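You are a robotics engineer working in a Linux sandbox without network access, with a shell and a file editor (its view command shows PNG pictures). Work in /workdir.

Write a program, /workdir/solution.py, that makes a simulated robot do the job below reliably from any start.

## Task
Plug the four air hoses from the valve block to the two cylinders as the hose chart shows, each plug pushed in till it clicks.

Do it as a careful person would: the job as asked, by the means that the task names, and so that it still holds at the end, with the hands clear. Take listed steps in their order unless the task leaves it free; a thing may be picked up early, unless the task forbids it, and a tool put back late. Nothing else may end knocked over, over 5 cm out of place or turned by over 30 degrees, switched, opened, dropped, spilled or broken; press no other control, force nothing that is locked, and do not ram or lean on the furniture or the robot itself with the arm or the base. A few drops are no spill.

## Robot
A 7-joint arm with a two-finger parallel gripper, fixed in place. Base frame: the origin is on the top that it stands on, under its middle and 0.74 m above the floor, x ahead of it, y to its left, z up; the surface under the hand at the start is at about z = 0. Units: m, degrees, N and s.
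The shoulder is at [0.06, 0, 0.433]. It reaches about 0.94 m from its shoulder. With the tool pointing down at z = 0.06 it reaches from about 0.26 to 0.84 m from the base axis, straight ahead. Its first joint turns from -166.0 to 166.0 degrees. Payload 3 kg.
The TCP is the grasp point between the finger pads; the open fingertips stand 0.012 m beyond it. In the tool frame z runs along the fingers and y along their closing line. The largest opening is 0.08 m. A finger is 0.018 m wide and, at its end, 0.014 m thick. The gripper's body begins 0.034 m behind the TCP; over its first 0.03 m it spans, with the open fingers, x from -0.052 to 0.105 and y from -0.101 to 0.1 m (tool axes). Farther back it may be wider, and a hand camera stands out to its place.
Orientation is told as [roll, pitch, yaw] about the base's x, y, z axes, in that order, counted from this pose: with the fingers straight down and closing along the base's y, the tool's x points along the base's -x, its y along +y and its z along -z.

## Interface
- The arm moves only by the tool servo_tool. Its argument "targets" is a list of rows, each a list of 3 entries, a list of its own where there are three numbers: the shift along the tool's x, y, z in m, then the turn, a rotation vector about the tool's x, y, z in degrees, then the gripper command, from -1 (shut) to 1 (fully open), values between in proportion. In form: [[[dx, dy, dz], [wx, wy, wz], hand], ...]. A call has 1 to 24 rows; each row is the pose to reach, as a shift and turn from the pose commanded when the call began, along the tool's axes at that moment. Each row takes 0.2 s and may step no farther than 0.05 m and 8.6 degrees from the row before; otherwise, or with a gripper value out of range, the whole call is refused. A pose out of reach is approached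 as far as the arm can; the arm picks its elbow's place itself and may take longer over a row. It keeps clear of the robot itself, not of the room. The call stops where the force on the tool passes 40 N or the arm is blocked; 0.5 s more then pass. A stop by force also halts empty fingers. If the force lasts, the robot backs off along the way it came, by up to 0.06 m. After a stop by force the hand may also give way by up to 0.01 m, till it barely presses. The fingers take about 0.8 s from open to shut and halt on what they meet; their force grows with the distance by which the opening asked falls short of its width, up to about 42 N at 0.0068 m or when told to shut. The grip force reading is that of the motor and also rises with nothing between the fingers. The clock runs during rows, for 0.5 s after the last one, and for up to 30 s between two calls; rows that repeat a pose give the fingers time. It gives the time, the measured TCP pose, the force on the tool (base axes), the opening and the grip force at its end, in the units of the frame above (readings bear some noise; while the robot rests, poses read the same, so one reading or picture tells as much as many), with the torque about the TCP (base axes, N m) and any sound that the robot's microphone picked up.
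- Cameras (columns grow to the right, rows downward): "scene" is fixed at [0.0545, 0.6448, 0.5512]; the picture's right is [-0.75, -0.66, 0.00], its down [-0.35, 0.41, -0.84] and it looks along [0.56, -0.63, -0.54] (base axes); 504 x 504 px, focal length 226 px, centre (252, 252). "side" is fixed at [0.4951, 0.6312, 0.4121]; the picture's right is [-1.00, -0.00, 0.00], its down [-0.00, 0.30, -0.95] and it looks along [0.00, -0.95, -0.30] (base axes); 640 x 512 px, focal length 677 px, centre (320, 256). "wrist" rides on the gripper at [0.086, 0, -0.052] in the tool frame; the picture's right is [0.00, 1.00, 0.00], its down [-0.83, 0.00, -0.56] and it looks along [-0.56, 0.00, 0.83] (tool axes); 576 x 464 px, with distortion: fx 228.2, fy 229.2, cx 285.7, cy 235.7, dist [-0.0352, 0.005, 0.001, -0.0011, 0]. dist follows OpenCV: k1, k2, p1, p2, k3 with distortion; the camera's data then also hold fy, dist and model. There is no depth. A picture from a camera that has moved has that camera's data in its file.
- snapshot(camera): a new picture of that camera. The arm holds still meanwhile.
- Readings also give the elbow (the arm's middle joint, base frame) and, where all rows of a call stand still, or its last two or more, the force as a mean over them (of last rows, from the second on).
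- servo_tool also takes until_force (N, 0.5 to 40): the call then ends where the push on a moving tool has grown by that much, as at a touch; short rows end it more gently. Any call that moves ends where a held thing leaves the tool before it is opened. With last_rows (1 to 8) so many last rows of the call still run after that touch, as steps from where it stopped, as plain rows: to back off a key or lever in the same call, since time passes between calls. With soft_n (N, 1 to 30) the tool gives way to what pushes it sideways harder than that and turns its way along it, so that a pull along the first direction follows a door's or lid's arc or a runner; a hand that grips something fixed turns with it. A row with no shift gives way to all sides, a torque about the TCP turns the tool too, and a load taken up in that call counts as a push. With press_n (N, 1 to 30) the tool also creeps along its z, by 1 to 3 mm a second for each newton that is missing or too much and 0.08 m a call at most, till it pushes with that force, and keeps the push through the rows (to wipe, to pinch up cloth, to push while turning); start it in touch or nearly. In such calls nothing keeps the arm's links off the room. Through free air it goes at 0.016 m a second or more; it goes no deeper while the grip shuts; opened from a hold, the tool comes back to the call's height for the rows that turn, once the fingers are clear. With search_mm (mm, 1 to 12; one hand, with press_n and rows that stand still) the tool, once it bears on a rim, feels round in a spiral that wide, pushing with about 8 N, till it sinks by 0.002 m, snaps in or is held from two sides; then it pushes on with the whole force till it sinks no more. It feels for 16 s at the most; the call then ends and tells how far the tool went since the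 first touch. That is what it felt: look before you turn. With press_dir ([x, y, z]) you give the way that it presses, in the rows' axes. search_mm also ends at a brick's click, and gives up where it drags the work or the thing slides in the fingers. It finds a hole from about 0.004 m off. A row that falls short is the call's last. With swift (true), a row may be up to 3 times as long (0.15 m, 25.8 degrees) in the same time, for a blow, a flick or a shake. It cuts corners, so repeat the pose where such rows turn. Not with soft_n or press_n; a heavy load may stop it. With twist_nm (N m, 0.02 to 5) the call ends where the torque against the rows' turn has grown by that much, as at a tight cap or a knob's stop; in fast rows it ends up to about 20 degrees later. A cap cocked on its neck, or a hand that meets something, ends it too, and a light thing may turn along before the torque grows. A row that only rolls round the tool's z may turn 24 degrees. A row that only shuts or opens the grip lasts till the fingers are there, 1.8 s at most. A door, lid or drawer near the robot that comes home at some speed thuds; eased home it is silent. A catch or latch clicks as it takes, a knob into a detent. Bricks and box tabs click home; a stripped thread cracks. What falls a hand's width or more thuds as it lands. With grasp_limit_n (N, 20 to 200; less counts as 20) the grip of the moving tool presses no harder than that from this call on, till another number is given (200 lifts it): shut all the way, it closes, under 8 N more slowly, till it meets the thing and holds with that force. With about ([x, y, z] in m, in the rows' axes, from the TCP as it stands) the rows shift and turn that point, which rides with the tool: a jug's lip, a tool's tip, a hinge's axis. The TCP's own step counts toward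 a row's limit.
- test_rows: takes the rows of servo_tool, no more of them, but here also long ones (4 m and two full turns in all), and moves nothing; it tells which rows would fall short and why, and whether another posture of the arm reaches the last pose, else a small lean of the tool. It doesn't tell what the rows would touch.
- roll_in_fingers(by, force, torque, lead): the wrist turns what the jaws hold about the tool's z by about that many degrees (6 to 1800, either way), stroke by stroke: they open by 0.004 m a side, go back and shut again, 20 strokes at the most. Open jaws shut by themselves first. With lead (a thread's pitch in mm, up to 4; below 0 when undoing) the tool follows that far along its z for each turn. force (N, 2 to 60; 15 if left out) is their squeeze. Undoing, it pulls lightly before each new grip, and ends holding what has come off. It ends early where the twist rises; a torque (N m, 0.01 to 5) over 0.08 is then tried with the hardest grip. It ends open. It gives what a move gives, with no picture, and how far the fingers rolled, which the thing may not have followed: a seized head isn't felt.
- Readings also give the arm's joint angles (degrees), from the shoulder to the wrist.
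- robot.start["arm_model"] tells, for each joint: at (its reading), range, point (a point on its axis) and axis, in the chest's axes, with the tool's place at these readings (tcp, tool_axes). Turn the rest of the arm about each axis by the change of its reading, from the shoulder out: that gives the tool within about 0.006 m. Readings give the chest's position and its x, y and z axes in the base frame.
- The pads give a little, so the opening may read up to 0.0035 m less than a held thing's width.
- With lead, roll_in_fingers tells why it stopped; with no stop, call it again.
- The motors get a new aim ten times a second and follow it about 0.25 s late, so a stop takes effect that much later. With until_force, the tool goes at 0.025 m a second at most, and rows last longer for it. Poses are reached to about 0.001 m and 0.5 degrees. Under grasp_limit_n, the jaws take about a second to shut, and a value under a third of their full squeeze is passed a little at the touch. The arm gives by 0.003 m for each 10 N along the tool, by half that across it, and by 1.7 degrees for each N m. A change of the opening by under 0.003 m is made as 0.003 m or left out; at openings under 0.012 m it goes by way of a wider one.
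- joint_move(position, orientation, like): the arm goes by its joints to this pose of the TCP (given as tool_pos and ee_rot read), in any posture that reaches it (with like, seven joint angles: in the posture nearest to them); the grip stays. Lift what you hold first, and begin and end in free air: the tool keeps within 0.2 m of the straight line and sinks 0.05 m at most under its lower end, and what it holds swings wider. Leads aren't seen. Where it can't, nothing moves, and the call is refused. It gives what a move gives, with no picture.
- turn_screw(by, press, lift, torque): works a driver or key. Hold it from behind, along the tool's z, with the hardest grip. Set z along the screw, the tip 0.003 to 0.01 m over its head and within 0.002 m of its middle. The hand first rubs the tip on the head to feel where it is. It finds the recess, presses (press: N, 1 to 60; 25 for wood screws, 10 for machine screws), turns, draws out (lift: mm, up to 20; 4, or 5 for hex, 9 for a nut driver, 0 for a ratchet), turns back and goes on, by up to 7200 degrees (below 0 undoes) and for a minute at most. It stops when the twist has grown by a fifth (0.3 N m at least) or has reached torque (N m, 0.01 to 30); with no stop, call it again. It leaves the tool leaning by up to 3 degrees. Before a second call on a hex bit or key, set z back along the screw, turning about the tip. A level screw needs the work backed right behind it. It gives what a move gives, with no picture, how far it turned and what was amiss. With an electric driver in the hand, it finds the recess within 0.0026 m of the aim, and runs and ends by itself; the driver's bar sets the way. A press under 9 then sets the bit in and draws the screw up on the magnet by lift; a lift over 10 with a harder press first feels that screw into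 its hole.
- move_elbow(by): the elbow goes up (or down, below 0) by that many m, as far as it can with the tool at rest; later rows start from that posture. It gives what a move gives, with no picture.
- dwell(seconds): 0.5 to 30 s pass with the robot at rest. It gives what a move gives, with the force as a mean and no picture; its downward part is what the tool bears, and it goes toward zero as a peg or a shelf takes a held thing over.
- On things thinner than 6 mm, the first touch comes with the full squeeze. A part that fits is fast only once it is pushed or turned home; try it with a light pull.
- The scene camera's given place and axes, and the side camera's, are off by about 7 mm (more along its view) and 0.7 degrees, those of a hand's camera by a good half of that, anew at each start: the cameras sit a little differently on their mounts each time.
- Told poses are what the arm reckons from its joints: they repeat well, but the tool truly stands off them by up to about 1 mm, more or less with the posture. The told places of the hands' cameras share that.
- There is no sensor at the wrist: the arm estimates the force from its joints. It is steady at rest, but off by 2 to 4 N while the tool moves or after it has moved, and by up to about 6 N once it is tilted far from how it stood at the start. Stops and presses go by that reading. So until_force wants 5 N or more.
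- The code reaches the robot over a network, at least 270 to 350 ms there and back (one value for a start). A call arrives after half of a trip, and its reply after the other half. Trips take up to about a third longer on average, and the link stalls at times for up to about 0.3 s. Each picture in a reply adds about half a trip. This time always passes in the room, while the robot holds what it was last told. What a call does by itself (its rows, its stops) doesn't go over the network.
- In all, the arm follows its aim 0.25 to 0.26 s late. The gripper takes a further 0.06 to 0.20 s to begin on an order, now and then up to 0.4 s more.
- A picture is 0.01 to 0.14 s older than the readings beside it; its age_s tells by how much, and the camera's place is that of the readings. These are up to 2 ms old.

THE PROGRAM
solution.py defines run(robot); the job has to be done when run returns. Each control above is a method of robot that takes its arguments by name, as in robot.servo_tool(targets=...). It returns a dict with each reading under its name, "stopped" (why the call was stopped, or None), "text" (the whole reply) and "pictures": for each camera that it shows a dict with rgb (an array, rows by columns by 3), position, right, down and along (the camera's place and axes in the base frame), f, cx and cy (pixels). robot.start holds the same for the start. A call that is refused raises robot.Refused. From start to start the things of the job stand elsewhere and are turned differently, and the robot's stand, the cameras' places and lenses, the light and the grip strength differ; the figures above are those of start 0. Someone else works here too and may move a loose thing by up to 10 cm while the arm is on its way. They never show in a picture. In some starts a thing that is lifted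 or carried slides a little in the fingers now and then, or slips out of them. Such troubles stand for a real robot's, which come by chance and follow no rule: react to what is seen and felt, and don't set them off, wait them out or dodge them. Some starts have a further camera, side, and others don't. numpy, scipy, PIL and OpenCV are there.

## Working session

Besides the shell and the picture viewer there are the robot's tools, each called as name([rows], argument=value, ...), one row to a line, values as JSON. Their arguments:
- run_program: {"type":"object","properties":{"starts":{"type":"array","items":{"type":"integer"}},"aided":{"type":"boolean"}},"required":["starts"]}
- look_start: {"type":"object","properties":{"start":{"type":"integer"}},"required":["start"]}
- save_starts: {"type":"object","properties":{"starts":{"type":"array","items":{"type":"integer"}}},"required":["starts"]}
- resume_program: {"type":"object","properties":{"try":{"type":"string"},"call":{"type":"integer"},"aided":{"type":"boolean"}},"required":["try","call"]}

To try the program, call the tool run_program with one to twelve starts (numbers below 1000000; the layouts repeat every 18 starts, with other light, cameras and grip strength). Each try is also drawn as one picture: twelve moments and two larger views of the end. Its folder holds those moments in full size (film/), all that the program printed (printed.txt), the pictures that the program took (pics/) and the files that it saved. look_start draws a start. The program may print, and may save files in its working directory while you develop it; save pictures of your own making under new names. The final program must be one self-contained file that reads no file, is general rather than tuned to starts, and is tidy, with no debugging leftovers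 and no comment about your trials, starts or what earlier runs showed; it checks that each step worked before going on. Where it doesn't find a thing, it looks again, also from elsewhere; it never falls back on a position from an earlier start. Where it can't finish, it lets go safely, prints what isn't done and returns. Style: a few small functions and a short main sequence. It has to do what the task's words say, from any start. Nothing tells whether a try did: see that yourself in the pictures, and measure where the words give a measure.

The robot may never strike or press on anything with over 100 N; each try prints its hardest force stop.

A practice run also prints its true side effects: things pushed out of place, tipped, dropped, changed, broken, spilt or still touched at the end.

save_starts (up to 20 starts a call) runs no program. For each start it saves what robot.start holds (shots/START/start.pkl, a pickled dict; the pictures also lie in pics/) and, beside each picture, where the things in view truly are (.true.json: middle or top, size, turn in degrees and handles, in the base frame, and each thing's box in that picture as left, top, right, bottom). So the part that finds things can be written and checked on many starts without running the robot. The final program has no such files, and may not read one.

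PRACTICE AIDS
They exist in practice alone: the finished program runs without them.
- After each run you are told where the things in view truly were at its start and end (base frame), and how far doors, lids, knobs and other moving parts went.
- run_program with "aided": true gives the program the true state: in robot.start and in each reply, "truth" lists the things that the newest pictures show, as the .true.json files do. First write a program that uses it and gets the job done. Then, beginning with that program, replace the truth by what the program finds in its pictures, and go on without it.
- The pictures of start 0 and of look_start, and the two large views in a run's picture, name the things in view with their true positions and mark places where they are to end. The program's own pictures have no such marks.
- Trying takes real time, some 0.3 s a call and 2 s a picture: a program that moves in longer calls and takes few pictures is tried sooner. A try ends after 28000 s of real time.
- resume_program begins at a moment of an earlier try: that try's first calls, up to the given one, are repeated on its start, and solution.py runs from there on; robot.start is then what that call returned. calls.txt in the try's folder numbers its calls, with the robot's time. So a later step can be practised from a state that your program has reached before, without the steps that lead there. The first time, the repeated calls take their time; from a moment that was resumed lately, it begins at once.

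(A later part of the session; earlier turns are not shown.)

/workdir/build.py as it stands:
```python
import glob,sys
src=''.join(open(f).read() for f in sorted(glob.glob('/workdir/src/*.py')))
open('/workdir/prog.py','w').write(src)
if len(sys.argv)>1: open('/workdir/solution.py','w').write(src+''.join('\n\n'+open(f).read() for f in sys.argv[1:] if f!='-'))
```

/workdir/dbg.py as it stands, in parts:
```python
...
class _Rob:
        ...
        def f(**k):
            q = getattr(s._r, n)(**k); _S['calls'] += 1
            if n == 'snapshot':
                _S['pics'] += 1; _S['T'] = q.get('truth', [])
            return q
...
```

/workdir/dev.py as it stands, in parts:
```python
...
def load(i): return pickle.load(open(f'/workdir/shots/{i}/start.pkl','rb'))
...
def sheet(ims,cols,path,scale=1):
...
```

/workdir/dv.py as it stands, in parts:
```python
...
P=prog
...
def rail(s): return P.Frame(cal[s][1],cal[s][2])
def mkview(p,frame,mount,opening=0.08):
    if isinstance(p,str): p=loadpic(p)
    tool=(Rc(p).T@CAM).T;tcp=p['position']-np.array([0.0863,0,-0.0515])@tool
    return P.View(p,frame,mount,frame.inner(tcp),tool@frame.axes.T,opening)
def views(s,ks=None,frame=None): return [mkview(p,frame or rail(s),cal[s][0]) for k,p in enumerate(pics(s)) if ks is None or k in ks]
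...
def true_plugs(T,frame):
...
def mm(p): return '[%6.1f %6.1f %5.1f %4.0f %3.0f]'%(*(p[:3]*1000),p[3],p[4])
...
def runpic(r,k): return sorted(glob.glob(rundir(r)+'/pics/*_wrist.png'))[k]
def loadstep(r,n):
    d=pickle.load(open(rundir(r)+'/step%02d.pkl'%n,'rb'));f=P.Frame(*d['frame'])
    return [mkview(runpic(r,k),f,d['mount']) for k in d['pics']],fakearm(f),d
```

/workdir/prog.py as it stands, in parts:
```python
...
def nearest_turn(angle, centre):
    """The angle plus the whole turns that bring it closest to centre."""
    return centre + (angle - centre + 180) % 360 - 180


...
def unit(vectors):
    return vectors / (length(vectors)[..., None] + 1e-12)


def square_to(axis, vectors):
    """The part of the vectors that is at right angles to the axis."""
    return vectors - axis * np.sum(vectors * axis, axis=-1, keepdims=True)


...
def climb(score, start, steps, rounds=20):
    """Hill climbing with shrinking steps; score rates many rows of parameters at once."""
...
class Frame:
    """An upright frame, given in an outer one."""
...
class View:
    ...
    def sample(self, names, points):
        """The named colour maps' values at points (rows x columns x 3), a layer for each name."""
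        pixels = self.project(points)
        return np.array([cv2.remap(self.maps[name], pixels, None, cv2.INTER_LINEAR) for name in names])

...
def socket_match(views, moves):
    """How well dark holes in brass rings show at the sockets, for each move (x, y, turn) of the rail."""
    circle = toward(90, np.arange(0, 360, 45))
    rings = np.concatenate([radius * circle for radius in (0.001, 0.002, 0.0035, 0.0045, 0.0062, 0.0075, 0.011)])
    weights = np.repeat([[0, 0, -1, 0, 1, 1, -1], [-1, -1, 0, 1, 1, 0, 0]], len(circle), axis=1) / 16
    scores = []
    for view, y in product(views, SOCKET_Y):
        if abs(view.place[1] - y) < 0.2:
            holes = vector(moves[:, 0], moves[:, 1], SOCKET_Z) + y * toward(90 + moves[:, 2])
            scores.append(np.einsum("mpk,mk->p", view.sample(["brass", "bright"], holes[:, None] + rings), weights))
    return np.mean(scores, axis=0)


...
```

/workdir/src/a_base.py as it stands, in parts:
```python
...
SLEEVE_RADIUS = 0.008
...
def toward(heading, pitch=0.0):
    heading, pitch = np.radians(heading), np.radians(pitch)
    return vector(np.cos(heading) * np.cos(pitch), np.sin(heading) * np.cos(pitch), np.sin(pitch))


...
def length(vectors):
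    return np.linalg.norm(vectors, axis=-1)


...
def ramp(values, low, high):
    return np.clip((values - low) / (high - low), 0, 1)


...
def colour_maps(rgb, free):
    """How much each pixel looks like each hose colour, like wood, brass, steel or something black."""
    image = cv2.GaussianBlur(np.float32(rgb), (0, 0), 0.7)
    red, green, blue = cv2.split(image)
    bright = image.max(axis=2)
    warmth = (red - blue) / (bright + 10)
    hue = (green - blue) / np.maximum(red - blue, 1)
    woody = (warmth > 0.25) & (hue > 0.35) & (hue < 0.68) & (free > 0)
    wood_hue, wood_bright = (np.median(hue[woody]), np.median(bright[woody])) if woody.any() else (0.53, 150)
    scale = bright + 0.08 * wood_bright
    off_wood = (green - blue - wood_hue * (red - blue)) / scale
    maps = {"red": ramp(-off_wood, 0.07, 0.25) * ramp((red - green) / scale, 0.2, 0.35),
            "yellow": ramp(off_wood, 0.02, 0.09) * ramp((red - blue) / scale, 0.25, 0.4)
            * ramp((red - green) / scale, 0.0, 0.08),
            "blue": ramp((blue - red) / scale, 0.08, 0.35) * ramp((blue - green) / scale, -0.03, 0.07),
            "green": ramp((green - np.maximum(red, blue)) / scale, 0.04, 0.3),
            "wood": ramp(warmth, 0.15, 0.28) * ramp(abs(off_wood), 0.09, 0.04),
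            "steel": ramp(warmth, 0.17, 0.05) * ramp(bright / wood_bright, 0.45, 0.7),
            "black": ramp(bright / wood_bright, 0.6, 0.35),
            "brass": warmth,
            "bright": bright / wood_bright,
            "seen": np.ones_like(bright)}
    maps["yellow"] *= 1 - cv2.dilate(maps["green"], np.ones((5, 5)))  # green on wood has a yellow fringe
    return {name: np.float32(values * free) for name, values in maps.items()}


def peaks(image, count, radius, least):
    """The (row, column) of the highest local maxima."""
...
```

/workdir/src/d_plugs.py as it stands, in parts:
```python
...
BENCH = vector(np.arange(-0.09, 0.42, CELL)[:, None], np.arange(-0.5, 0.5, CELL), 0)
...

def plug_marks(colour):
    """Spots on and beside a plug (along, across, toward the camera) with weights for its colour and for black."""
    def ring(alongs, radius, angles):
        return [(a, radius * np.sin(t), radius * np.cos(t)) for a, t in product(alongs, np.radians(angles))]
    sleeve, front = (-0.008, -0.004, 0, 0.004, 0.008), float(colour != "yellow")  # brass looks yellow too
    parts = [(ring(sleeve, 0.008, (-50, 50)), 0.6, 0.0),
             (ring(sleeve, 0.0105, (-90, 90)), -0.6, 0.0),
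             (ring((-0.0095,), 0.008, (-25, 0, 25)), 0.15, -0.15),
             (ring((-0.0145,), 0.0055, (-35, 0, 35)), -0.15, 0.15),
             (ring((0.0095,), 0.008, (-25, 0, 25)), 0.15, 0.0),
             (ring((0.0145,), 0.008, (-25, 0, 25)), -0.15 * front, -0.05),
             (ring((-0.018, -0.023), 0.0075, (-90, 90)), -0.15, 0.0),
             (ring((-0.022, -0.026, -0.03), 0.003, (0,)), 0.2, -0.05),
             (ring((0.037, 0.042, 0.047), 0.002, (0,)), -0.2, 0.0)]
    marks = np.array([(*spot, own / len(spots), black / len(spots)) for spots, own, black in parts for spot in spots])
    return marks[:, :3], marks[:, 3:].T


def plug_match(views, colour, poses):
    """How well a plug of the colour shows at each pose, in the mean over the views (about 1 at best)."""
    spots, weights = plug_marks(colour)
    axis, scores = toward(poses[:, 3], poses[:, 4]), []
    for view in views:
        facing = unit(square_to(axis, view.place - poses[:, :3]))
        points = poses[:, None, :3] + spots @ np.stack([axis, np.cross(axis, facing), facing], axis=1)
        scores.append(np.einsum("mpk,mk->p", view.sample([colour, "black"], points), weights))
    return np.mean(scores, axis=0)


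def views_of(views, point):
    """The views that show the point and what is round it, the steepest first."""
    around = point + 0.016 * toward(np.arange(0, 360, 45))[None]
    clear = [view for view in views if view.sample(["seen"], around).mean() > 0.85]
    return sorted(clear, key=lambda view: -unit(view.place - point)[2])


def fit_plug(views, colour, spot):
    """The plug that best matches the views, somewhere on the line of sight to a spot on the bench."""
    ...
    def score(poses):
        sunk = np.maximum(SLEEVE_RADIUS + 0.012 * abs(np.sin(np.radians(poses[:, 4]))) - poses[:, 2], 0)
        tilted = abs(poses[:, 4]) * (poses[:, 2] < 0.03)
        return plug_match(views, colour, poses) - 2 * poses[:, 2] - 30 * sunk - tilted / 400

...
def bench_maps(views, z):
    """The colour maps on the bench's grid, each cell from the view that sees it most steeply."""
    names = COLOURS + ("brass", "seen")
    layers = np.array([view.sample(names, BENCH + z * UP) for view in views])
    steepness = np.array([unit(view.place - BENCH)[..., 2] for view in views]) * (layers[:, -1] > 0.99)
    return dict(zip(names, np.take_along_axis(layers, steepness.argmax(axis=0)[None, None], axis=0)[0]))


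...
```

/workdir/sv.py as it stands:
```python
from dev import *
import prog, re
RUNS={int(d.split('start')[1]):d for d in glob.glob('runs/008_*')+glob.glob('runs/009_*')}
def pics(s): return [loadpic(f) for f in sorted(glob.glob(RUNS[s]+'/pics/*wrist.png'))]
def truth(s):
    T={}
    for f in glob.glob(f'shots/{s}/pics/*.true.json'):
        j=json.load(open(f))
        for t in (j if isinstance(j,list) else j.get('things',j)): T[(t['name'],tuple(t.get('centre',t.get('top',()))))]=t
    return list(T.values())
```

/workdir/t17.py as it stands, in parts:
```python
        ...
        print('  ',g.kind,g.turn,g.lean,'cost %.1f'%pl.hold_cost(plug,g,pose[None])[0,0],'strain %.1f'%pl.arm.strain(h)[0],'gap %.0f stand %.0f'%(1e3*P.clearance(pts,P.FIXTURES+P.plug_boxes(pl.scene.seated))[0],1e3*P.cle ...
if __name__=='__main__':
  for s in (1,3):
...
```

View /workdir/v/a.png

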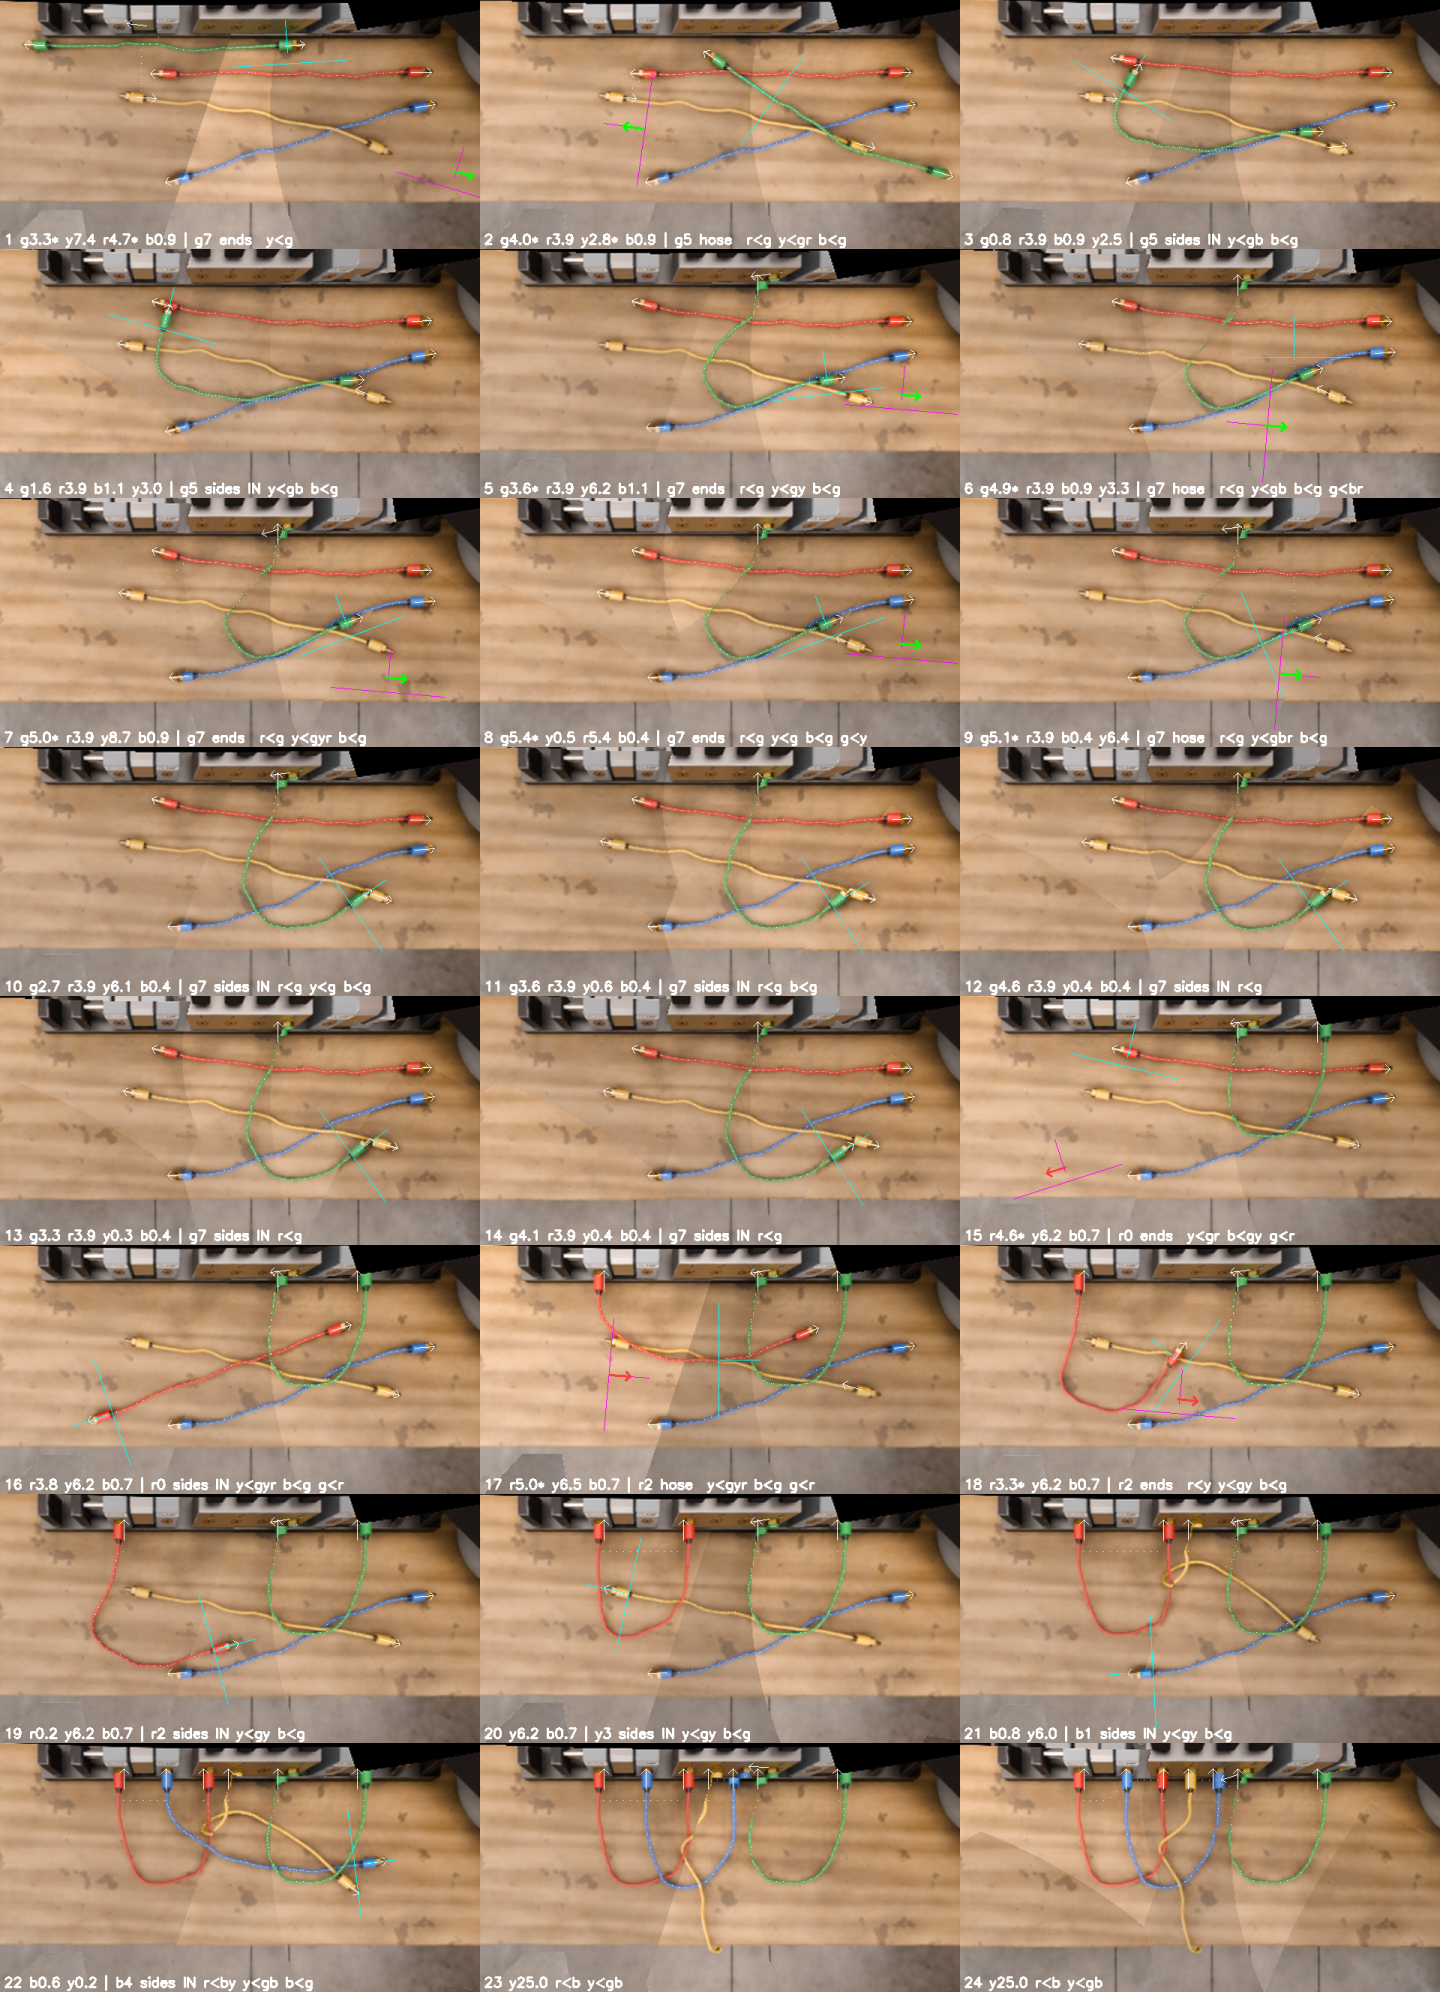

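```bash
cd /workdir && awk '/^#! 11 /,/^#! 12 /' runs/013_start18005/log.txt | cut -c1-220 | head -50; awk '/^#! 14 /,/^#! 15 /' runs/013_start18005/log.txt | grep '^##' | cut -c1-200; awk '/^#! 12 /,/^#! 14 /' runs/013_start18005/log.txt | grep '^##' | cut -c1-200
```

```text
#! 11 t441 call 239 rm rS yR yS bR bS gH gS | g7 sides15 0 [ 209.9  210.8  11.5  123   6] -> IN
  t450 [ 216.4  135.7 118.7  123  21] e [-0.4 -0.6 -0.5] F [-2. -0. -0.] w80.2 q [-26, 21, 8, 146, -8, 35, 3] s0.0   
  pic 83 call 241
  t452 [ 275.4  173.4 118.7  123  21] e [-0.2  0.1 -0.1] F [-1. -1. -0.] w80.2 q [-20, 22, 12, 146, -5, 34, 9] s0.0   
  pic 84 call 243
## close [ 209.9  210.5   8.1  126   0] err al -1.5 ac -0.1 z -6.7 h 1 p -10
  t454 [ 211.1  208.9  95.3  126  15] e [-0.   0.6 -0.1] F [-1. -1. -1.] w25.5 q [-20, 20, 6, 160, -13, 16, 7] s0.5   
  t455 [ 211.1  208.9  35.3  126  15] e [-0.9  0.1 -0.2] F [-2. -1. -0.] w25.5 q [-15, 34, 0, 154, -15, 7, 10] s0.1   
  t457 [ 211.1  208.9  15.3  126  15] e [0.  0.2 0.2] F [ 0. -2.  1.] w25.5 q [-14, 38, 0, 152, -16, 4, 10] s0.0 {'until_force': 10}  
  t459 [ 211.1  208.9  15.3  126  15] e [ 0.5 -0.2  0.2] F [-1. -1. -0.] w17.1 q [-14, 38, 0, 152, -15, 5, 10] s0.0 {'grasp_limit_n': 200}  
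  t460 [ 211.1  208.9  78.0  126  15] e [ 1.4 -0.1  0.3] F [-2. -0.  0.] w17.1 q [-20, 24, 5, 158, -15, 14, 9] s0.4   
  t464 [  80.5  205.2  78.0  180  15] e [ 0.4 -0.1 -0.1] F [-2. -0. -0.] w17.1 q [-40, 23, 2, 160, -39, 21, -46] s0.5   
  t466 [  46.5  205.2  47.0  180  15] e [ 0.6 -0.1  0.2] F [-2. -2. -2.] w17.1 q [-38, 31, -7, 157, -47, 16, -44] s0.3   
  t467 [  36.5  205.2  47.0  180  15] e [-0.  -0.2  0.1] F [-1. -2. -1.] w17.1 q [-38, 31, -8, 157, -49, 15, -44] s0.3   
  pic 85 call 252
## inhand pic 85 err al -2.3 ac -2.4 z -6.1 h -4 p -8
  t485 [  36.5  205.2  47.0  180  15] e [-0.5  0.7  6.1] F [ 8. -4. -3.] w17.1 q [-38, 29, -8, 158, -49, 15, -45] s0.3 {'press_n': 30, 'search_mm': 8}  
## press [-0.5  0.7  6.1] None w17.1 
  t486 [  46.5  205.2  54.0  180  15] e [-2.8  1.4 -0.6] F [-2. -1. -2.] w17.1 q [-38, 29, -7, 158, -47, 16, -44] s0.4   
  t487 [  36.5  205.2  54.0  180  15] e [ 0.3 -0.1 -0.1] F [-1. -1. -2.] w17.1 q [-38, 29, -8, 158, -48, 16, -44] s0.4   
  pic 86 call 256
## inhand pic 86 err al -1.6 ac -1.8 z -12.8 h -4 p -10
  t505 [  36.5  205.2  54.0  180  15] e [-0.5  6.1 -1.8] F [ 7. -1.  0.] w17.1 q [-37, 30, -10, 159, -49, 14, -43] s0.4 {'press_n': 30, 'search_mm': 8}  
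## press [-0.5  6.1 -1.8] None w17.1 
  t507 [  46.5  205.2  40.0  180  15] e [-2.7  0.8 -0.4] F [-1. -2. -0.] w17.1 q [-37, 33, -8, 156, -48, 14, -43] s0.3   
  t508 [  36.5  205.2  40.0  180  15] e [ 0.3 -0.7 -0.4] F [-1.  0. -1.] w17.1 q [-37, 33, -9, 156, -49, 14, -43] s0.3   
  pic 87 call 260
## inhand pic 87 err al -2.3 ac -2.4 z 1.2 h -4 p -10
  t526 [  36.5  205.2  40.0  180  15] e [-7.6  3.7 -5. ] F [16. -1.  2.] w17.1 q [-34, 34, -15, 157, -53, 8, -39] s0.3 {'press_n': 30, 'search_mm': 8}  
## press [-7.6  3.7 -5. ] None w17.1 
  t528 [  76.5  205.2  47.0  180  15] e [-5.6  1.2 -0.8] F [-1. -2.  2.] w17.1 q [-36, 31, -4, 157, -44, 16, -41] s0.3   
#!     push failed
  t529 [  76.5  205.2  78.0  180  15] e [-5.6  2.2 -0.9] F [-1. -3. -2.] w17.1 q [-39, 23, -1, 160, -41, 20, -45] s0.6   
  t533 [ 211.1  208.9  78.0  126  15] e [-5.5 -0.1 -2.2] F [-2. -1.  0.] w17.1 q [-18, 25, 3, 158, -14, 12, 8] s0.4   
  t534 [ 211.1  208.9  36.5  126  15] e [-5.7  0.3 -2.1] F [-1. -1. -1.] w17.1 q [-15, 34, 0, 155, -16, 7, 10] s0.1   
  t536 [ 211.1  208.9  16.5  126  15] e [-0.3 -0.3  0.2] F [-1. -1. -1.] w17.1 q [-14, 38, 0, 152, -16, 5, 10] s0.0 {'until_force': 10}  
  t538 [ 211.1  208.9  16.5  126  15] e [-0.3 -0.3  0.3] F [-1. -2. -1.] w25.8 q [-14, 38, 0, 152, -16, 5, 10] s0.0   
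  t539 [ 211.1  208.9  76.5  126  15] e [0.4 0.3 0. ] F [ 0. -1. -1.] w25.8 q [-18, 24, 4, 158, -14, 13, 9] s0.4   
  t542 [ 231.8  121.8 230.0  180  18] e [ 0.4 -0.2  0.2] F [-1. -2. -1.] w79.8 q [-28, 6, 15, 143, -11, 54, -52] s0.6   
  pic 88 call 270
  t544 [ 240.0   10.0 250.0  180  18] e [ 0.  -0.5  0. ] F [-2. -1. -0.] w79.8 q [-28, 12, 11, 132, -25, 48, -44] s0.4   
  pic 89 call 272
  t547 [ 190.0 -140.0 250.0  180  18] e [-1.7 -0.2  0.2] F [-1. -1.  1.] w79.8 q [-35, 28, 9, 107, -27, 54, -54] s0.0   
  pic 90 call 274
  t551 [ 300.0 -200.0 220.0  210  25] e [-1.5 -1.1 -0.7] F [ 1. -1.  1.] w79.8 q [-26, 43, 9, 88, -40, 54, -69] s0.0   
  pic 91 call 276
  t554 [ 160.0  -50.0 200.0  180  25] e [-1.1  0.5  0.6] F [ 0. -0.  0.] w79.8 q [-30, 22, 4, 126, -35, 47, -44] s0.0   
  pic 92 call 278
  t557 [ 307.7  243.6 200.0  150  25] e [ 0.2 -0.3  0. ] F [-1. -3.  0.] w79.8 q [-12, 6, 19, 150, -7, 50, -2] s0.6   
  pic 93 call 280
## close [ 217.1  209.8   8.0  124   0] err al 0.1 ac -0.1 z 0.0 h -4 p 0
## inhand pic 118 err al 0.0 ac -0.7 z 0.0 h -2 p 0
## press [-18.    0.3   0.2] snap w17.1  it sank and bears again, or is held from two sides; 
## close [ 209.6  209.9   8.0  127   0] err al -0.5 ac -0.6 z -4.1 h -3 p -7
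## inhand pic 96 err al 0.6 ac -1.2 z -3.1 h -4 p -8
## press [-3.1  6.3  1.3] None w16.7 
## inhand pic 97 err al 0.7 ac -1.4 z -10.1 h -2 p -7
## press [-2.7 -0.2  5.6] None w16.7 
## inhand pic 98 err al 0.7 ac -1.4 z 2.9 h -2 p -7
## press [-9.4  2.9 -1.8] None w16.7  it sank and bears again, or is held from two sides; 
## close [ 211.9  209.3   8.0  127   0] err al -0.7 ac -0.2 z -4.1 h -0 p -8
## inhand pic 107 err al -0.8 ac -1.1 z -4.4 h -4 p -5
## press [-1.8  6.6  2.1] None w17.1 
## inhand pic 108 err al -0.0 ac -0.7 z -11.1 h -2 p -8
## press [-1.8  1.7  5.8] None w17.1 
## inhand pic 109 err al -0.8 ac -1.4 z 2.9 h -2 p -7
## press [-11.8   2.9  -0.3] None w16.7  it sank and bears again, or is held from two sides; 
```

```bash
cd /workdir && ls runs | tail -32 | tr '\n' ' '; ls runs/013_start18005 | grep -v step | tr '\n' ' '; ls runs/013_start18005/pics | head -8; ls runs/013_start18005/pics | wc -l; nproc; free -g | head -2; df -h /workdir | tail -1
```

```text
008_start2 008_start3 008_start4 008_start5 008_start6 008_start7 008_start8 008_start9 009_start10 009_start11 009_start12 009_start13 009_start14 009_start15 009_start16 009_start17 009_start19 010_start0 011_start11 012_start11 012_start3 012_start6 012_start8 013_start18000 013_start18002 013_start18003 013_start18005 013_start18006 013_start18007 013_start18009 013_start18011 013_start18016 calls.txt film film.png log.txt pics printed.txt solution.py 000_scene.json
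000_scene.png
000_side.json
000_side.png
000_wrist.json
000_wrist.png
002_wrist.json
002_wrist.png
374
2
               total        used        free      shared  buff/cache   available
Mem:               3           0           3           0           0           3
/dev/vda        252G  2.7G   79G   4% /
```

```bash
cd /workdir && cp -r src src_v3 && python3 - <<'E'
import re
p='src/a_base.py';s=open(p).read()
s=s.replace('''            "yellow": ramp(off_wood, 0.02, 0.09) * ramp((red - blue) / scale, 0.25, 0.4)
            * ramp((red - green) / scale, 0.0, 0.08),
''','''            "yellow": ramp(hue - wood_hue, 0.04, 0.12) * ramp((red - blue) / scale, 0.18, 0.32)
            * ramp((red - green) / scale, 0.0, 0.06),
''')
open(p,'w').write(s)
E
python3 build.py && cat > t21.py <<'E'
from dv import *
import importlib.util,sys
def maps_of(run,n,name='yellow'):
    V,arm,d=loadstep(run,n)
    return V
ims=[]
for run,n in (('013_start18005',1),('013_start18005',22),('013_start18003',10),('013_start18002',8),('013_start18000',9),('013_start18016',8)):
    V,arm,d=loadstep(run,n);v=V[1]
    ims+=[v.rgb[:330],np.uint8(v.maps['yellow'][:330]*255)]
sheet(ims,4,'v/a.png',0.8)
E
python3 t21.py
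```

```text
(no output)
```

View /workdir/v/a.png

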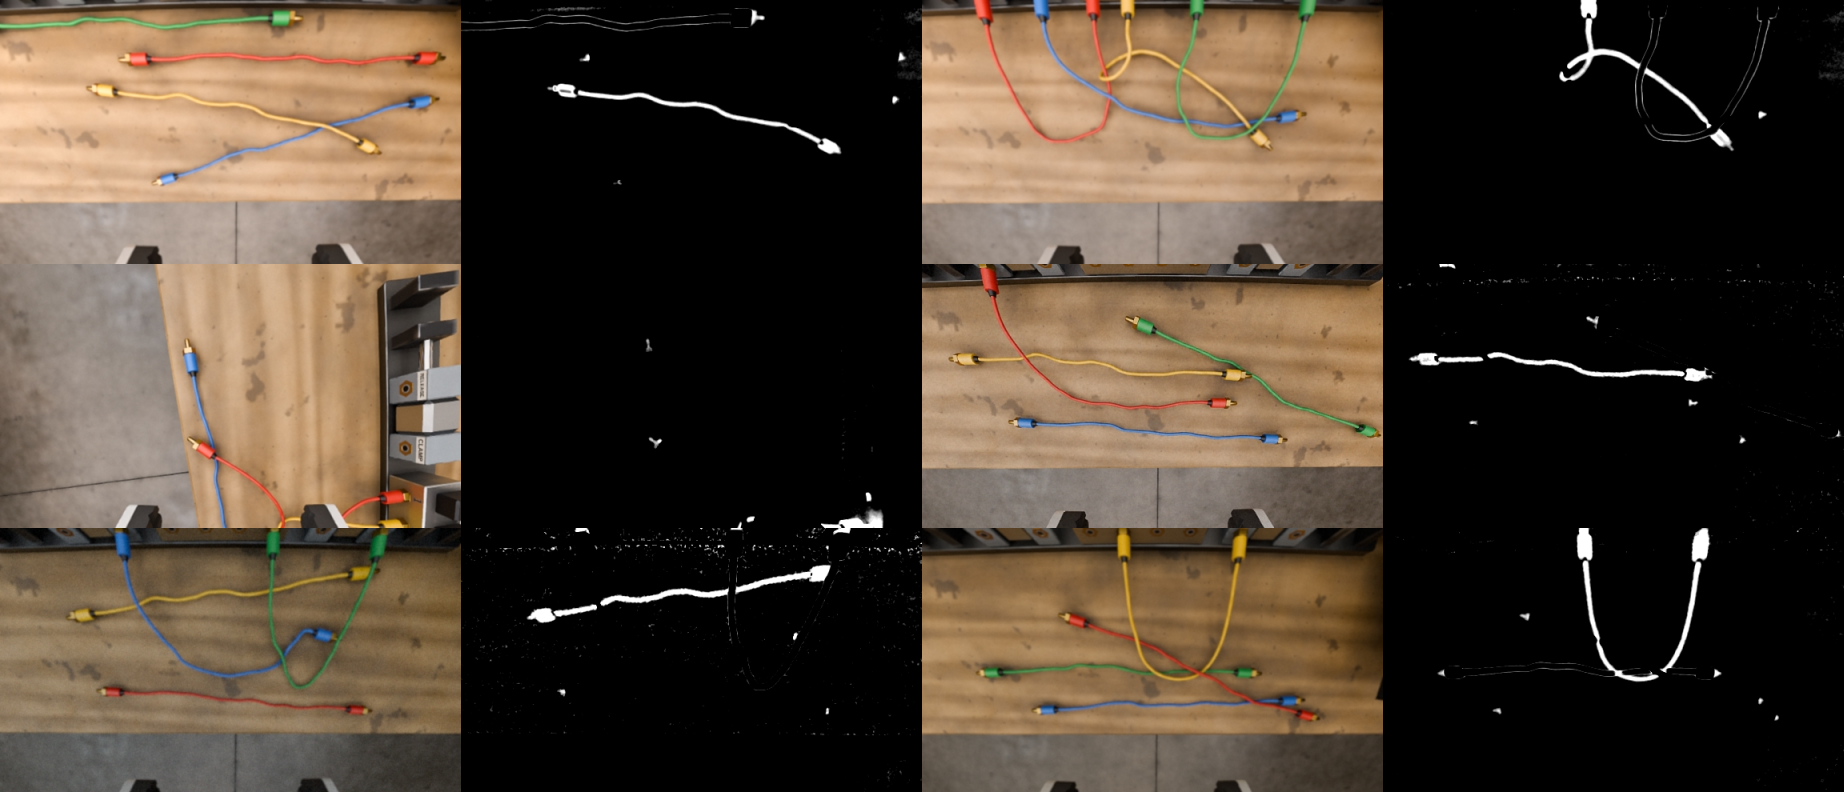

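```bash
cd /workdir && python3 - <<'E'
p='src/a_base.py';s=open(p).read()
s=s.replace('''    maps["yellow"] *= 1 - cv2.dilate(maps["green"], np.ones((5, 5)))  # green on wood has a yellow fringe
''','''    fringe = cv2.dilate(maps["green"], np.ones((5, 5)))  # green on wood has a yellow edge
    maps["yellow"] = cv2.medianBlur(np.float32(maps["yellow"] * ramp(fringe, 0.5, 0)), 3)
''')
open(p,'w').write(s)
E
python3 build.py && cat > mkclose.py <<'E'
from dv import *
import re,sys
out=[]
for d in sorted(glob.glob('runs/01[3-9]_*')+glob.glob('runs/02*')):
    if not os.path.exists(d+'/step01.pkl'): continue
    r=d[5:];st=pickle.load(open(d+'/step01.pkl','rb'));pics_=[];cur=None
    for l in open(d+'/log.txt'):
        m=re.match(r'#! (\d+) t.*\| (\w)(\d) (\w+?)(\d+) (-?\d+) \[(.*?)\]',l)
        if m: cur=(int(m[1]),m[2],m[4],np.array(m[7].split(),float)*[1e-3,1e-3,1e-3,1,1]);pics_=[]
        m=re.match(r'  pic (\d+)',l)
        if m: pics_.append(int(m[1]))
        m=re.match(r'## close \[(.*?)\] err al (\S+) ac (\S+) z (\S+) h (\S+) p (\S+)',l)
        if m and cur[2]!='hose':
            pose=np.array(m[1].split(),float)*[1e-3,1e-3,1e-3,1,1];al,ac,z,h,p=map(float,m.groups()[1:])
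            hd=pose[3]-h;T=np.array([*(pose[:3]-al*1e-3*P.toward(hd)-ac*1e-3*P.toward(hd+90)-z*1e-3*P.UP),hd,pose[4]-p])
            col={c[0]:c for c in P.COLOURS}[cur[1]]
            out.append(dict(run=r,step=cur[0],colour=col,held=cur[3],old=pose,true=T,pics=list(pics_),frame=st['frame'],mount=st['mount']))
pickle.dump(out,open('close.pkl','wb'));print(len(out))
for o in out:
    if o['true'][2]>0.0105 or abs(o['true'][4])>3: print(o['run'][4:],o['step'],o['colour'],mm(o['true']),'old',mm(o['old'])[15:])
E
python3 mkclose.py
```

```text
138
start18000 5 blue [  92.5  184.4  20.6  120  12] old  16.8  120   0]
start18003 12 green [  18.4  208.2  40.0  180   0] old  32.9  178 -15]
start18005 3 green [  79.0 -124.9   9.6  150  -5] old   8.0  150   0]
start18005 4 green [  67.0 -134.4  17.4  166   5] old  14.9  164   0]
start18005 5 green [ 169.4  186.4  10.9   99  -8] old   8.1   97   0]
start18005 7 green [ 159.1  184.8   9.9  114  -8] old   8.0  111   0]
start18005 8 green [ 160.9  184.0   9.9  112  -7] old   8.0  112   0]
start18005 10 green [ 208.4  205.2  12.1  132   8] old   8.0  128   0]
start18005 11 green [ 209.0  211.7  14.8  125  10] old   8.1  126   0]
start18005 12 green [ 208.8  209.9  12.1  130   7] old   8.0  127   0]
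start18005 13 green [ 211.3  209.7  12.1  127   8] old   8.0  127   0]
start18005 18 red [ 138.5  -45.7  12.4  143   5] old  10.0  144   0]
start18007 13 blue [  25.6 -133.3  37.7  177   3] old  36.3  182  10]
```

```bash
cd /workdir && cat > t22.py <<'E'
from dv import *
import sys,time
from itertools import product
D=pickle.load(open('close.pkl','rb'))
raised=[o for o in D if o['true'][2]>0.0095 or abs(o['true'][4])>3];flat=[o for o in D if not any(o is r for r in raised)][::2]
for o in raised+flat:
    o['V']=[mkview(runpic(o['run'],k),P.Frame(*o['frame']),o['mount']) for k in o['pics']]
    for v in o['V']: v.maps={k:v.maps[k] for k in (o['colour'],'black','yellow','seen')};v.rgb=None
def marks(colour,hose=0.2,nut=0.0,nip=0.0,w=0.0025):
    def ring(alongs, radius, angles):
        return [(a, radius * np.sin(t), radius * np.cos(t)) for a, t in product(alongs, np.radians(angles))]
    def edges(alongs,radius,weights,w):
        return [(ring(alongs,radius+k*w,(-90,90)),*(-k*np.array(weights)/ (4/3))) for k in (-1,-1/3,1/3,1)]
    front=float(colour!='yellow')
    parts=edges((-0.009,-0.005,0,0.005,0.009),0.008,(0.6,0,0),w)+edges((-0.021,-0.025,-0.029),0.003,(hose,0,0),0.002)+edges((-0.0135,-0.016),0.0055,(0,nut,0),0.002)+edges((0.023,0.026,0.029),0.003,(0,0,nip),0.002)
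    parts+=[(ring((-0.0095,), 0.008, (-25, 0, 25)), 0.15, -0.15,0),
             (ring((-0.0145,), 0.0055, (-35, 0, 35)), -0.15, 0.15,0),
             (ring((0.0095,), 0.008, (-25, 0, 25)), 0.15, 0.0,0),
             (ring((0.0145,), 0.008, (-25, 0, 25)), -0.15 * front, -0.05,0),
             (ring((0.037, 0.042, 0.047), 0.002, (0,)), -0.2, 0.0,0)]
    m=np.array([(*spot,*(np.array(ws)/len(spots))) for spots,*ws in parts for spot in spots]);return m[:,:3],m[:,3:].T
def match(views,colour,poses,M):
    spots,weights=M;axis,scores=P.toward(poses[:,3],poses[:,4]),[]
    for view in views:
        facing=P.unit(P.square_to(axis,view.place-poses[:,:3]))
        points=poses[:,None,:3]+spots@np.stack([axis,np.cross(axis,facing),facing],axis=1)
        scores.append(np.einsum("mpk,mk->p",view.sample([colour,'black','yellow'],points),weights))
    return np.mean(scores,axis=0)
def run(kz=2,kp=400,show=False,**k):
    E=[]
    for o in raised+flat:
        M=marks(o['colour'],**k)
        def score(poses):
            sunk=np.maximum(0.008+0.012*abs(np.sin(np.radians(poses[:,4])))-poses[:,2],0)
            return match(o['V'],o['colour'],poses,M)-kz*poses[:,2]-30*sunk-abs(poses[:,4])*(poses[:,2]<0.03)/kp
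        pose,_=P.climb(score,o['old'],(0.002,0.002,0.002,6,8),30);T=o['true'];e=pose-T
        E.append([e[:3]@P.toward(T[3])*1e3,e[:3]@P.toward(T[3]+90)*1e3,e[2]*1e3,P.nearest_turn(e[3],0),e[4],e[2]*1e3+32*np.sin(np.radians(e[4]))])
    E=np.array(E);n=len(raised);f=lambda a:' '.join('%4.1f'%x for x in a)
    print(kz,kp,k,'\n  raised rms',f(np.sqrt((E[:n]**2).mean(0))),'| flat rms',f(np.sqrt((E[n:]**2).mean(0))),'max',f(abs(E[n:]).max(0)))
    if show: print(np.round(E[:n],1))
if __name__=='__main__':
    run();run(kp=2000);run(kp=2000,kz=1,hose=0.3);run(kp=2000,nut=0.15);run(kp=2000,nip=0.15);run(kp=2000,nip=0.3,nut=0.15,show=True);run(kp=1000,nip=0.15,w=0.002)
E
time python3 t22.py
```

```text
2 400 {} 
  raised rms  0.6  0.4  1.7  2.0  5.4  4.2 | flat rms  0.8  0.6  0.3  1.7  0.6  0.5 max  2.7  1.8  1.1  3.9  4.0  2.4
2 2000 {} 
  raised rms  0.5  0.3  1.4  2.0  5.0  3.4 | flat rms  0.8  0.6  0.7  1.7  1.9  1.7 max  2.8  1.8  2.5  3.9  6.5  5.2
1 2000 {'hose': 0.3} 
  raised rms  0.6  0.4  1.2  2.1  4.4  2.5 | flat rms  0.8  0.6  1.0  1.7  2.8  2.4 max  2.9  1.8  3.6  3.9  8.0  6.0
2 2000 {'nut': 0.15} 
  raised rms  0.5  0.4  1.6  1.9  4.2  3.0 | flat rms  0.7  0.6  0.6  1.7  2.4  1.9 max  2.6  1.7  3.0  3.5 10.0  8.6
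2 2000 {'nip': 0.15} 
  raised rms  0.3  0.3  1.4  1.4  4.5  3.3 | flat rms  0.9  0.6  0.5  1.3  1.5  1.2 max  2.8  1.9  1.5  2.8  5.5  3.9
2 2000 {'nip': 0.3, 'nut': 0.15} 
  raised rms  0.5  0.3  1.6  1.2  3.7  2.7 | flat rms  0.8  0.6  0.4  1.3  1.6  1.1 max  2.7  1.8  1.5  2.5  6.0  3.5
[[ 0.  -0.4 -0.4 -0.4  3.   1.2]
 [ 0.5 -0.5 -4.2 -1.6 -6.5 -7.8]
 [ 0.2  0.3 -1.   0.8  5.   1.8]
 [ 0.2 -0.4 -0.8 -0.9  1.5  0.1]
 [ 0.   0.  -0.4 -0.1  7.   3.5]
 [-0.4 -0.1 -0.1 -1.5  4.5  2.4]
 [-0.4  0.1 -1.2  0.4  4.   1.1]
 [ 0.2  0.1 -0.8 -1.8  1.  -0.3]
 [-1.3  0.2 -2.6  2.1 -2.  -3.7]
 [-0.7 -0.1 -1.6 -1.1  4.   0.6]
 [-0.2  0.2 -1.2  1.9  1.5 -0.4]
 [-0.2  0.4 -0.8  0.2  0.  -0.8]
 [-0.  -0.6 -1.6  1.2  0.5 -1.4]
 [-0.8 -0.3 -0.9  0.2  0.5 -0.7]]
2 1000 {'nip': 0.15, 'w': 0.002} 
  raised rms  0.4  0.3  1.0  1.5  4.7  2.9 | flat rms  0.8  0.6  0.6  1.3  1.5  1.1 max  2.7  1.8  2.1  2.9  7.5  3.8
real	0m15.898s
user	0m15.595s
sys	0m0.356s
```

```bash
cd /workdir && python3 - <<'E'
p='src/d_plugs.py';s=open(p).read()
a=s.index('def plug_marks');b=s.index('def views_of')
s=s[:a]+'''def plug_marks(colour):
    """Spots on and beside a plug (along, across, toward the camera), with weights for its colour, black and yellow."""
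    def band(alongs, radius, angles, *weights):
        count = len(alongs) * len(angles)
        return [(along, radius * np.sin(angle), radius * np.cos(angle), *np.divide(weights, count))
                for along, angle in product(alongs, np.radians(angles))]

    def edges(alongs, radius, *weights):
        return [mark for k in (-3, -1, 1, 3)
                for mark in band(alongs, radius + k * 0.00075, (-90, 90), *np.multiply(weights, -k / 4))]

    top = (-25, 0, 25)
    marks = np.array(edges((-0.008, -0.003, 0.003, 0.008), SLEEVE_RADIUS, 0.6, 0, 0)
                     + edges((-0.022, -0.028), 0.003, 0.2, 0, 0)  # the hose
                     + edges((-0.0145,), 0.0055, 0, 0.15, 0)  # the black nut
                     + edges((0.023, 0.029), 0.003, 0, 0, 0.2)  # the brass nipple
                     + band((-0.0145,), 0.0055, top, -0.15, 0.15, 0)
                     + band((-0.0095,), SLEEVE_RADIUS, top, 0.15, -0.15, 0)
                     + band((0.0095,), SLEEVE_RADIUS, top, 0.15, 0, 0)
                     + band((0.0145,), SLEEVE_RADIUS, top, -0.15 * (colour != "yellow"), -0.05, 0)
                     + band((0.037, 0.042, 0.047), 0.002, (0,), -0.2, 0, 0))
    return marks[:, :3], marks[:, 3:].T


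def plug_match(views, colour, poses):
    """How well a plug of the colour shows at each pose, in the mean over the views (about 1 at best)."""
    spots, weights = plug_marks(colour)
    axis, scores = toward(poses[:, 3], poses[:, 4]), []
    for view in views:
        facing = unit(square_to(axis, view.place - poses[:, :3]))
        points = poses[:, None, :3] + spots @ np.stack([axis, np.cross(axis, facing), facing], axis=1)
        scores.append(np.einsum("mpk,mk->p", view.sample([colour, "black", "yellow"], points), weights))
    return np.mean(scores, axis=0)


'''+s[b:]
s=s.replace("tilted / 400","tilted / 1200")
s=s.replace("def plug_marks","@lru_cache\ndef plug_marks")
open(p,'w').write(s)
p='src/a_base.py';s=open(p).read()
s=s.replace("from itertools","from functools import lru_cache\nfrom itertools")
open(p,'w').write(s)
E
python3 build.py && cat > t23.py <<'E'
from dv import *
import sys,time
# candidates per colour on the surveys of all layouts (truth known): true matches, errors, best false match
tm={c:[] for c in P.COLOURS};fm={c:[] for c in P.COLOURS};E=[];t0=time.time()
for s in sorted(RUNS):
    V=views(s,(2,8,9));T=true_plugs(truth(s),rail(s));maps=P.bench_maps(V,0.006)
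    for c in P.COLOURS:
        layer=maps[c];thick=cv2.GaussianBlur(layer,(0,0),2.2)-cv2.GaussianBlur(layer,(0,0),7)
        fits=[P.fit_plug(V,c,P.BENCH[r,k]+0.008*P.UP) for r,k in P.peaks(thick*np.where(P.BENCH[...,0]>0,1,0.5),7,7,0.15)]
        Q=[q for k,q in T if k==c]
        for q in Q:
            f=[p for p in fits if P.length(p.pose[:3]-q[:3])<0.015]
            if not f: print('missed',s,c,mm(q));continue
            p=max(f,key=lambda p:p.match);tm[c].append(p.match);e=p.pose-q;E.append([*e[:3]*1e3,P.nearest_turn(e[3],0),e[4]])
            if abs(E[-1][3])>15 or abs(E[-1][2])>4: print('off',s,c,mm(q),mm(p.pose),round(p.match,2))
        if len(Q)==2:
            for p in fits:
                if all(P.length(p.pose[:3]-q[:3])>0.03 for q in Q):
                    fm[c].append(p.match)
                    if p.match>0.42: print('false',s,c,mm(p.pose),round(p.match,2))
for c in P.COLOURS: print(c,'true',np.round(np.percentile(tm[c],[0,10,50,100]),2),'false',np.round(np.percentile(fm[c] or [0],[50,90,100]),2))
print(np.round(np.sqrt((np.array(E)**2).mean(0)),1),time.time()-t0)
E
python3 t23.py
```

```text
off 1 yellow [ 121.6  305.2   8.0   90   0] [ 123.1  298.2  19.1   89  -4] 0.92
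false 1 yellow [   7.0  222.7  11.8  292  18] 0.45
false 1 yellow [ 112.3   59.2   8.0  285   0] 0.45
false 2 yellow [  73.6  103.1   9.9  102   8] 0.46
false 2 yellow [  87.6 -106.1   8.0  290   0] 0.49
false 2 yellow [  90.0   40.2   8.0  113   0] 0.43
false 3 yellow [ 129.9   83.1   8.0  130   0] 0.49
false 3 yellow [  45.3 -166.2  21.8   34  61] 0.45
off 4 yellow [ 118.0 -319.0   8.0  -83   0] [ 118.0 -314.3  12.6  275   2] 1.16
false 4 yellow [ 110.5 -249.6  31.6   98 -62] 0.48
false 4 yellow [ 114.0 -272.6  30.6   93 -43] 0.55
false 4 yellow [  92.0  -56.1   8.0   88   0] 0.5
false 5 yellow [ 175.0  180.0   8.0   85   0] 0.46
false 6 yellow [  12.5  141.3   9.9  288  -8] 0.49
false 6 yellow [  14.1 -169.3   9.3   79  -6] 0.61
false 6 yellow [  15.9  122.8   8.0  101   0] 0.43
false 6 green [  69.1  105.6  27.9  101   2] 0.54
false 6 green [ 137.3 -266.6   8.0   82   0] 0.48
off 7 yellow [  17.7  261.0   8.0   86   0] [  20.0  260.3  12.5   77  22] 0.88
false 7 yellow [  99.7  -90.8   8.0  285   0] 0.52
false 7 green [  98.6 -116.3  15.0   76 -17] 0.44
false 8 yellow [  35.8  -70.3   8.0  290   0] 0.48
false 9 yellow [  73.3   96.7   9.6   84  -8] 0.49
false 9 yellow [  67.9  -13.5   8.0  285   0] 0.5
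false 9 yellow [  63.9  166.5   8.1   82  -0] 0.44
false 9 yellow [  64.5 -104.0   8.0  292   0] 0.49
false 9 blue [ 222.7 -126.2  29.6  269  -0] 0.48
false 9 green [  47.3  -68.5   8.0   71   0] 0.46
false 10 yellow [  62.1  118.4   8.0  256   0] 0.57
false 10 yellow [  46.0  -52.6   8.0  103   0] 0.48
false 10 yellow [  47.5  -54.8  12.0  104  -2] 0.45
false 10 green [  49.1   91.7  28.6  102   0] 0.56
false 10 green [  49.6   47.3   8.0  274   0] 0.56
false 11 yellow [  21.8  137.3   8.0  102   0] 0.43
false 11 yellow [  24.1   61.2   8.0  258   0] 0.45
false 11 blue [ 213.4  277.4  60.8  323 -46] 0.42
false 12 yellow [  86.9  -88.9   8.7  267  -4] 0.5
false 12 yellow [  77.8   44.4   8.0   87   0] 0.53
false 12 yellow [  76.7   40.2   8.0  264   0] 0.46
false 12 blue [ 122.1  -93.4  31.2  264  19] 0.52
false 13 yellow [  28.1 -176.6   8.0  278   0] 0.63
false 13 yellow [  48.7 -245.0  11.4  104 -16] 0.49
false 13 yellow [  35.4   45.4   8.8  282  -4] 0.47
false 13 yellow [  30.9  -34.3   8.0   72   0] 0.5
false 13 yellow [  35.5   70.5   8.6   76  -3] 0.43
false 13 blue [ 155.3  274.9  35.0   90   4] 0.79
false 14 yellow [ 159.1  207.8  12.1   65 -20] 0.42
false 14 green [  26.0  127.5   8.0  266   0] 0.43
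false 15 red [ 124.7 -140.0   8.0  256   0] 0.44
false 15 red [  86.7 -269.8   9.7   59  -8] 0.46
off 15 yellow [  88.1  223.4   8.3   94  -3] [  89.1  222.7  17.3   88  26] 1.08
false 15 yellow [ 100.5   49.0   8.0   82   0] 0.53
false 15 yellow [ 107.0   42.8  11.0  246 -13] 0.44
false 15 yellow [  94.6  114.1  10.8   89 -13] 0.44
false 16 red [  97.6 -297.7  10.5   76 -12] 0.46
false 16 yellow [  42.4  -46.7   8.6  275  -3] 0.48
false 16 yellow [  41.7  -50.8   8.6  276  -2] 0.49
false 16 yellow [  58.8   -9.6   8.0  241   0] 0.43
false 16 blue [ 240.6 -147.6  30.6  270  18] 0.46
false 16 blue [ 221.2  232.4  51.0   90  -3] 0.61
false 17 yellow [  42.3   67.6   8.1   81   0] 0.44
false 19 yellow [  28.3  218.9  32.1  182 -43] 0.47
red true [0.93 1.01 1.12 1.23] false [0.26 0.38 0.46]
yellow true [0.77 0.92 1.05 1.18] false [0.42 0.5  0.63]
blue true [1.06 1.15 1.23 1.34] false [0.25 0.33 0.79]
green true [0.98 1.12 1.25 1.36] false [0.27 0.42 0.56]
[0.9 2.  1.6 1.9 3.9] 44.02624702453613
```

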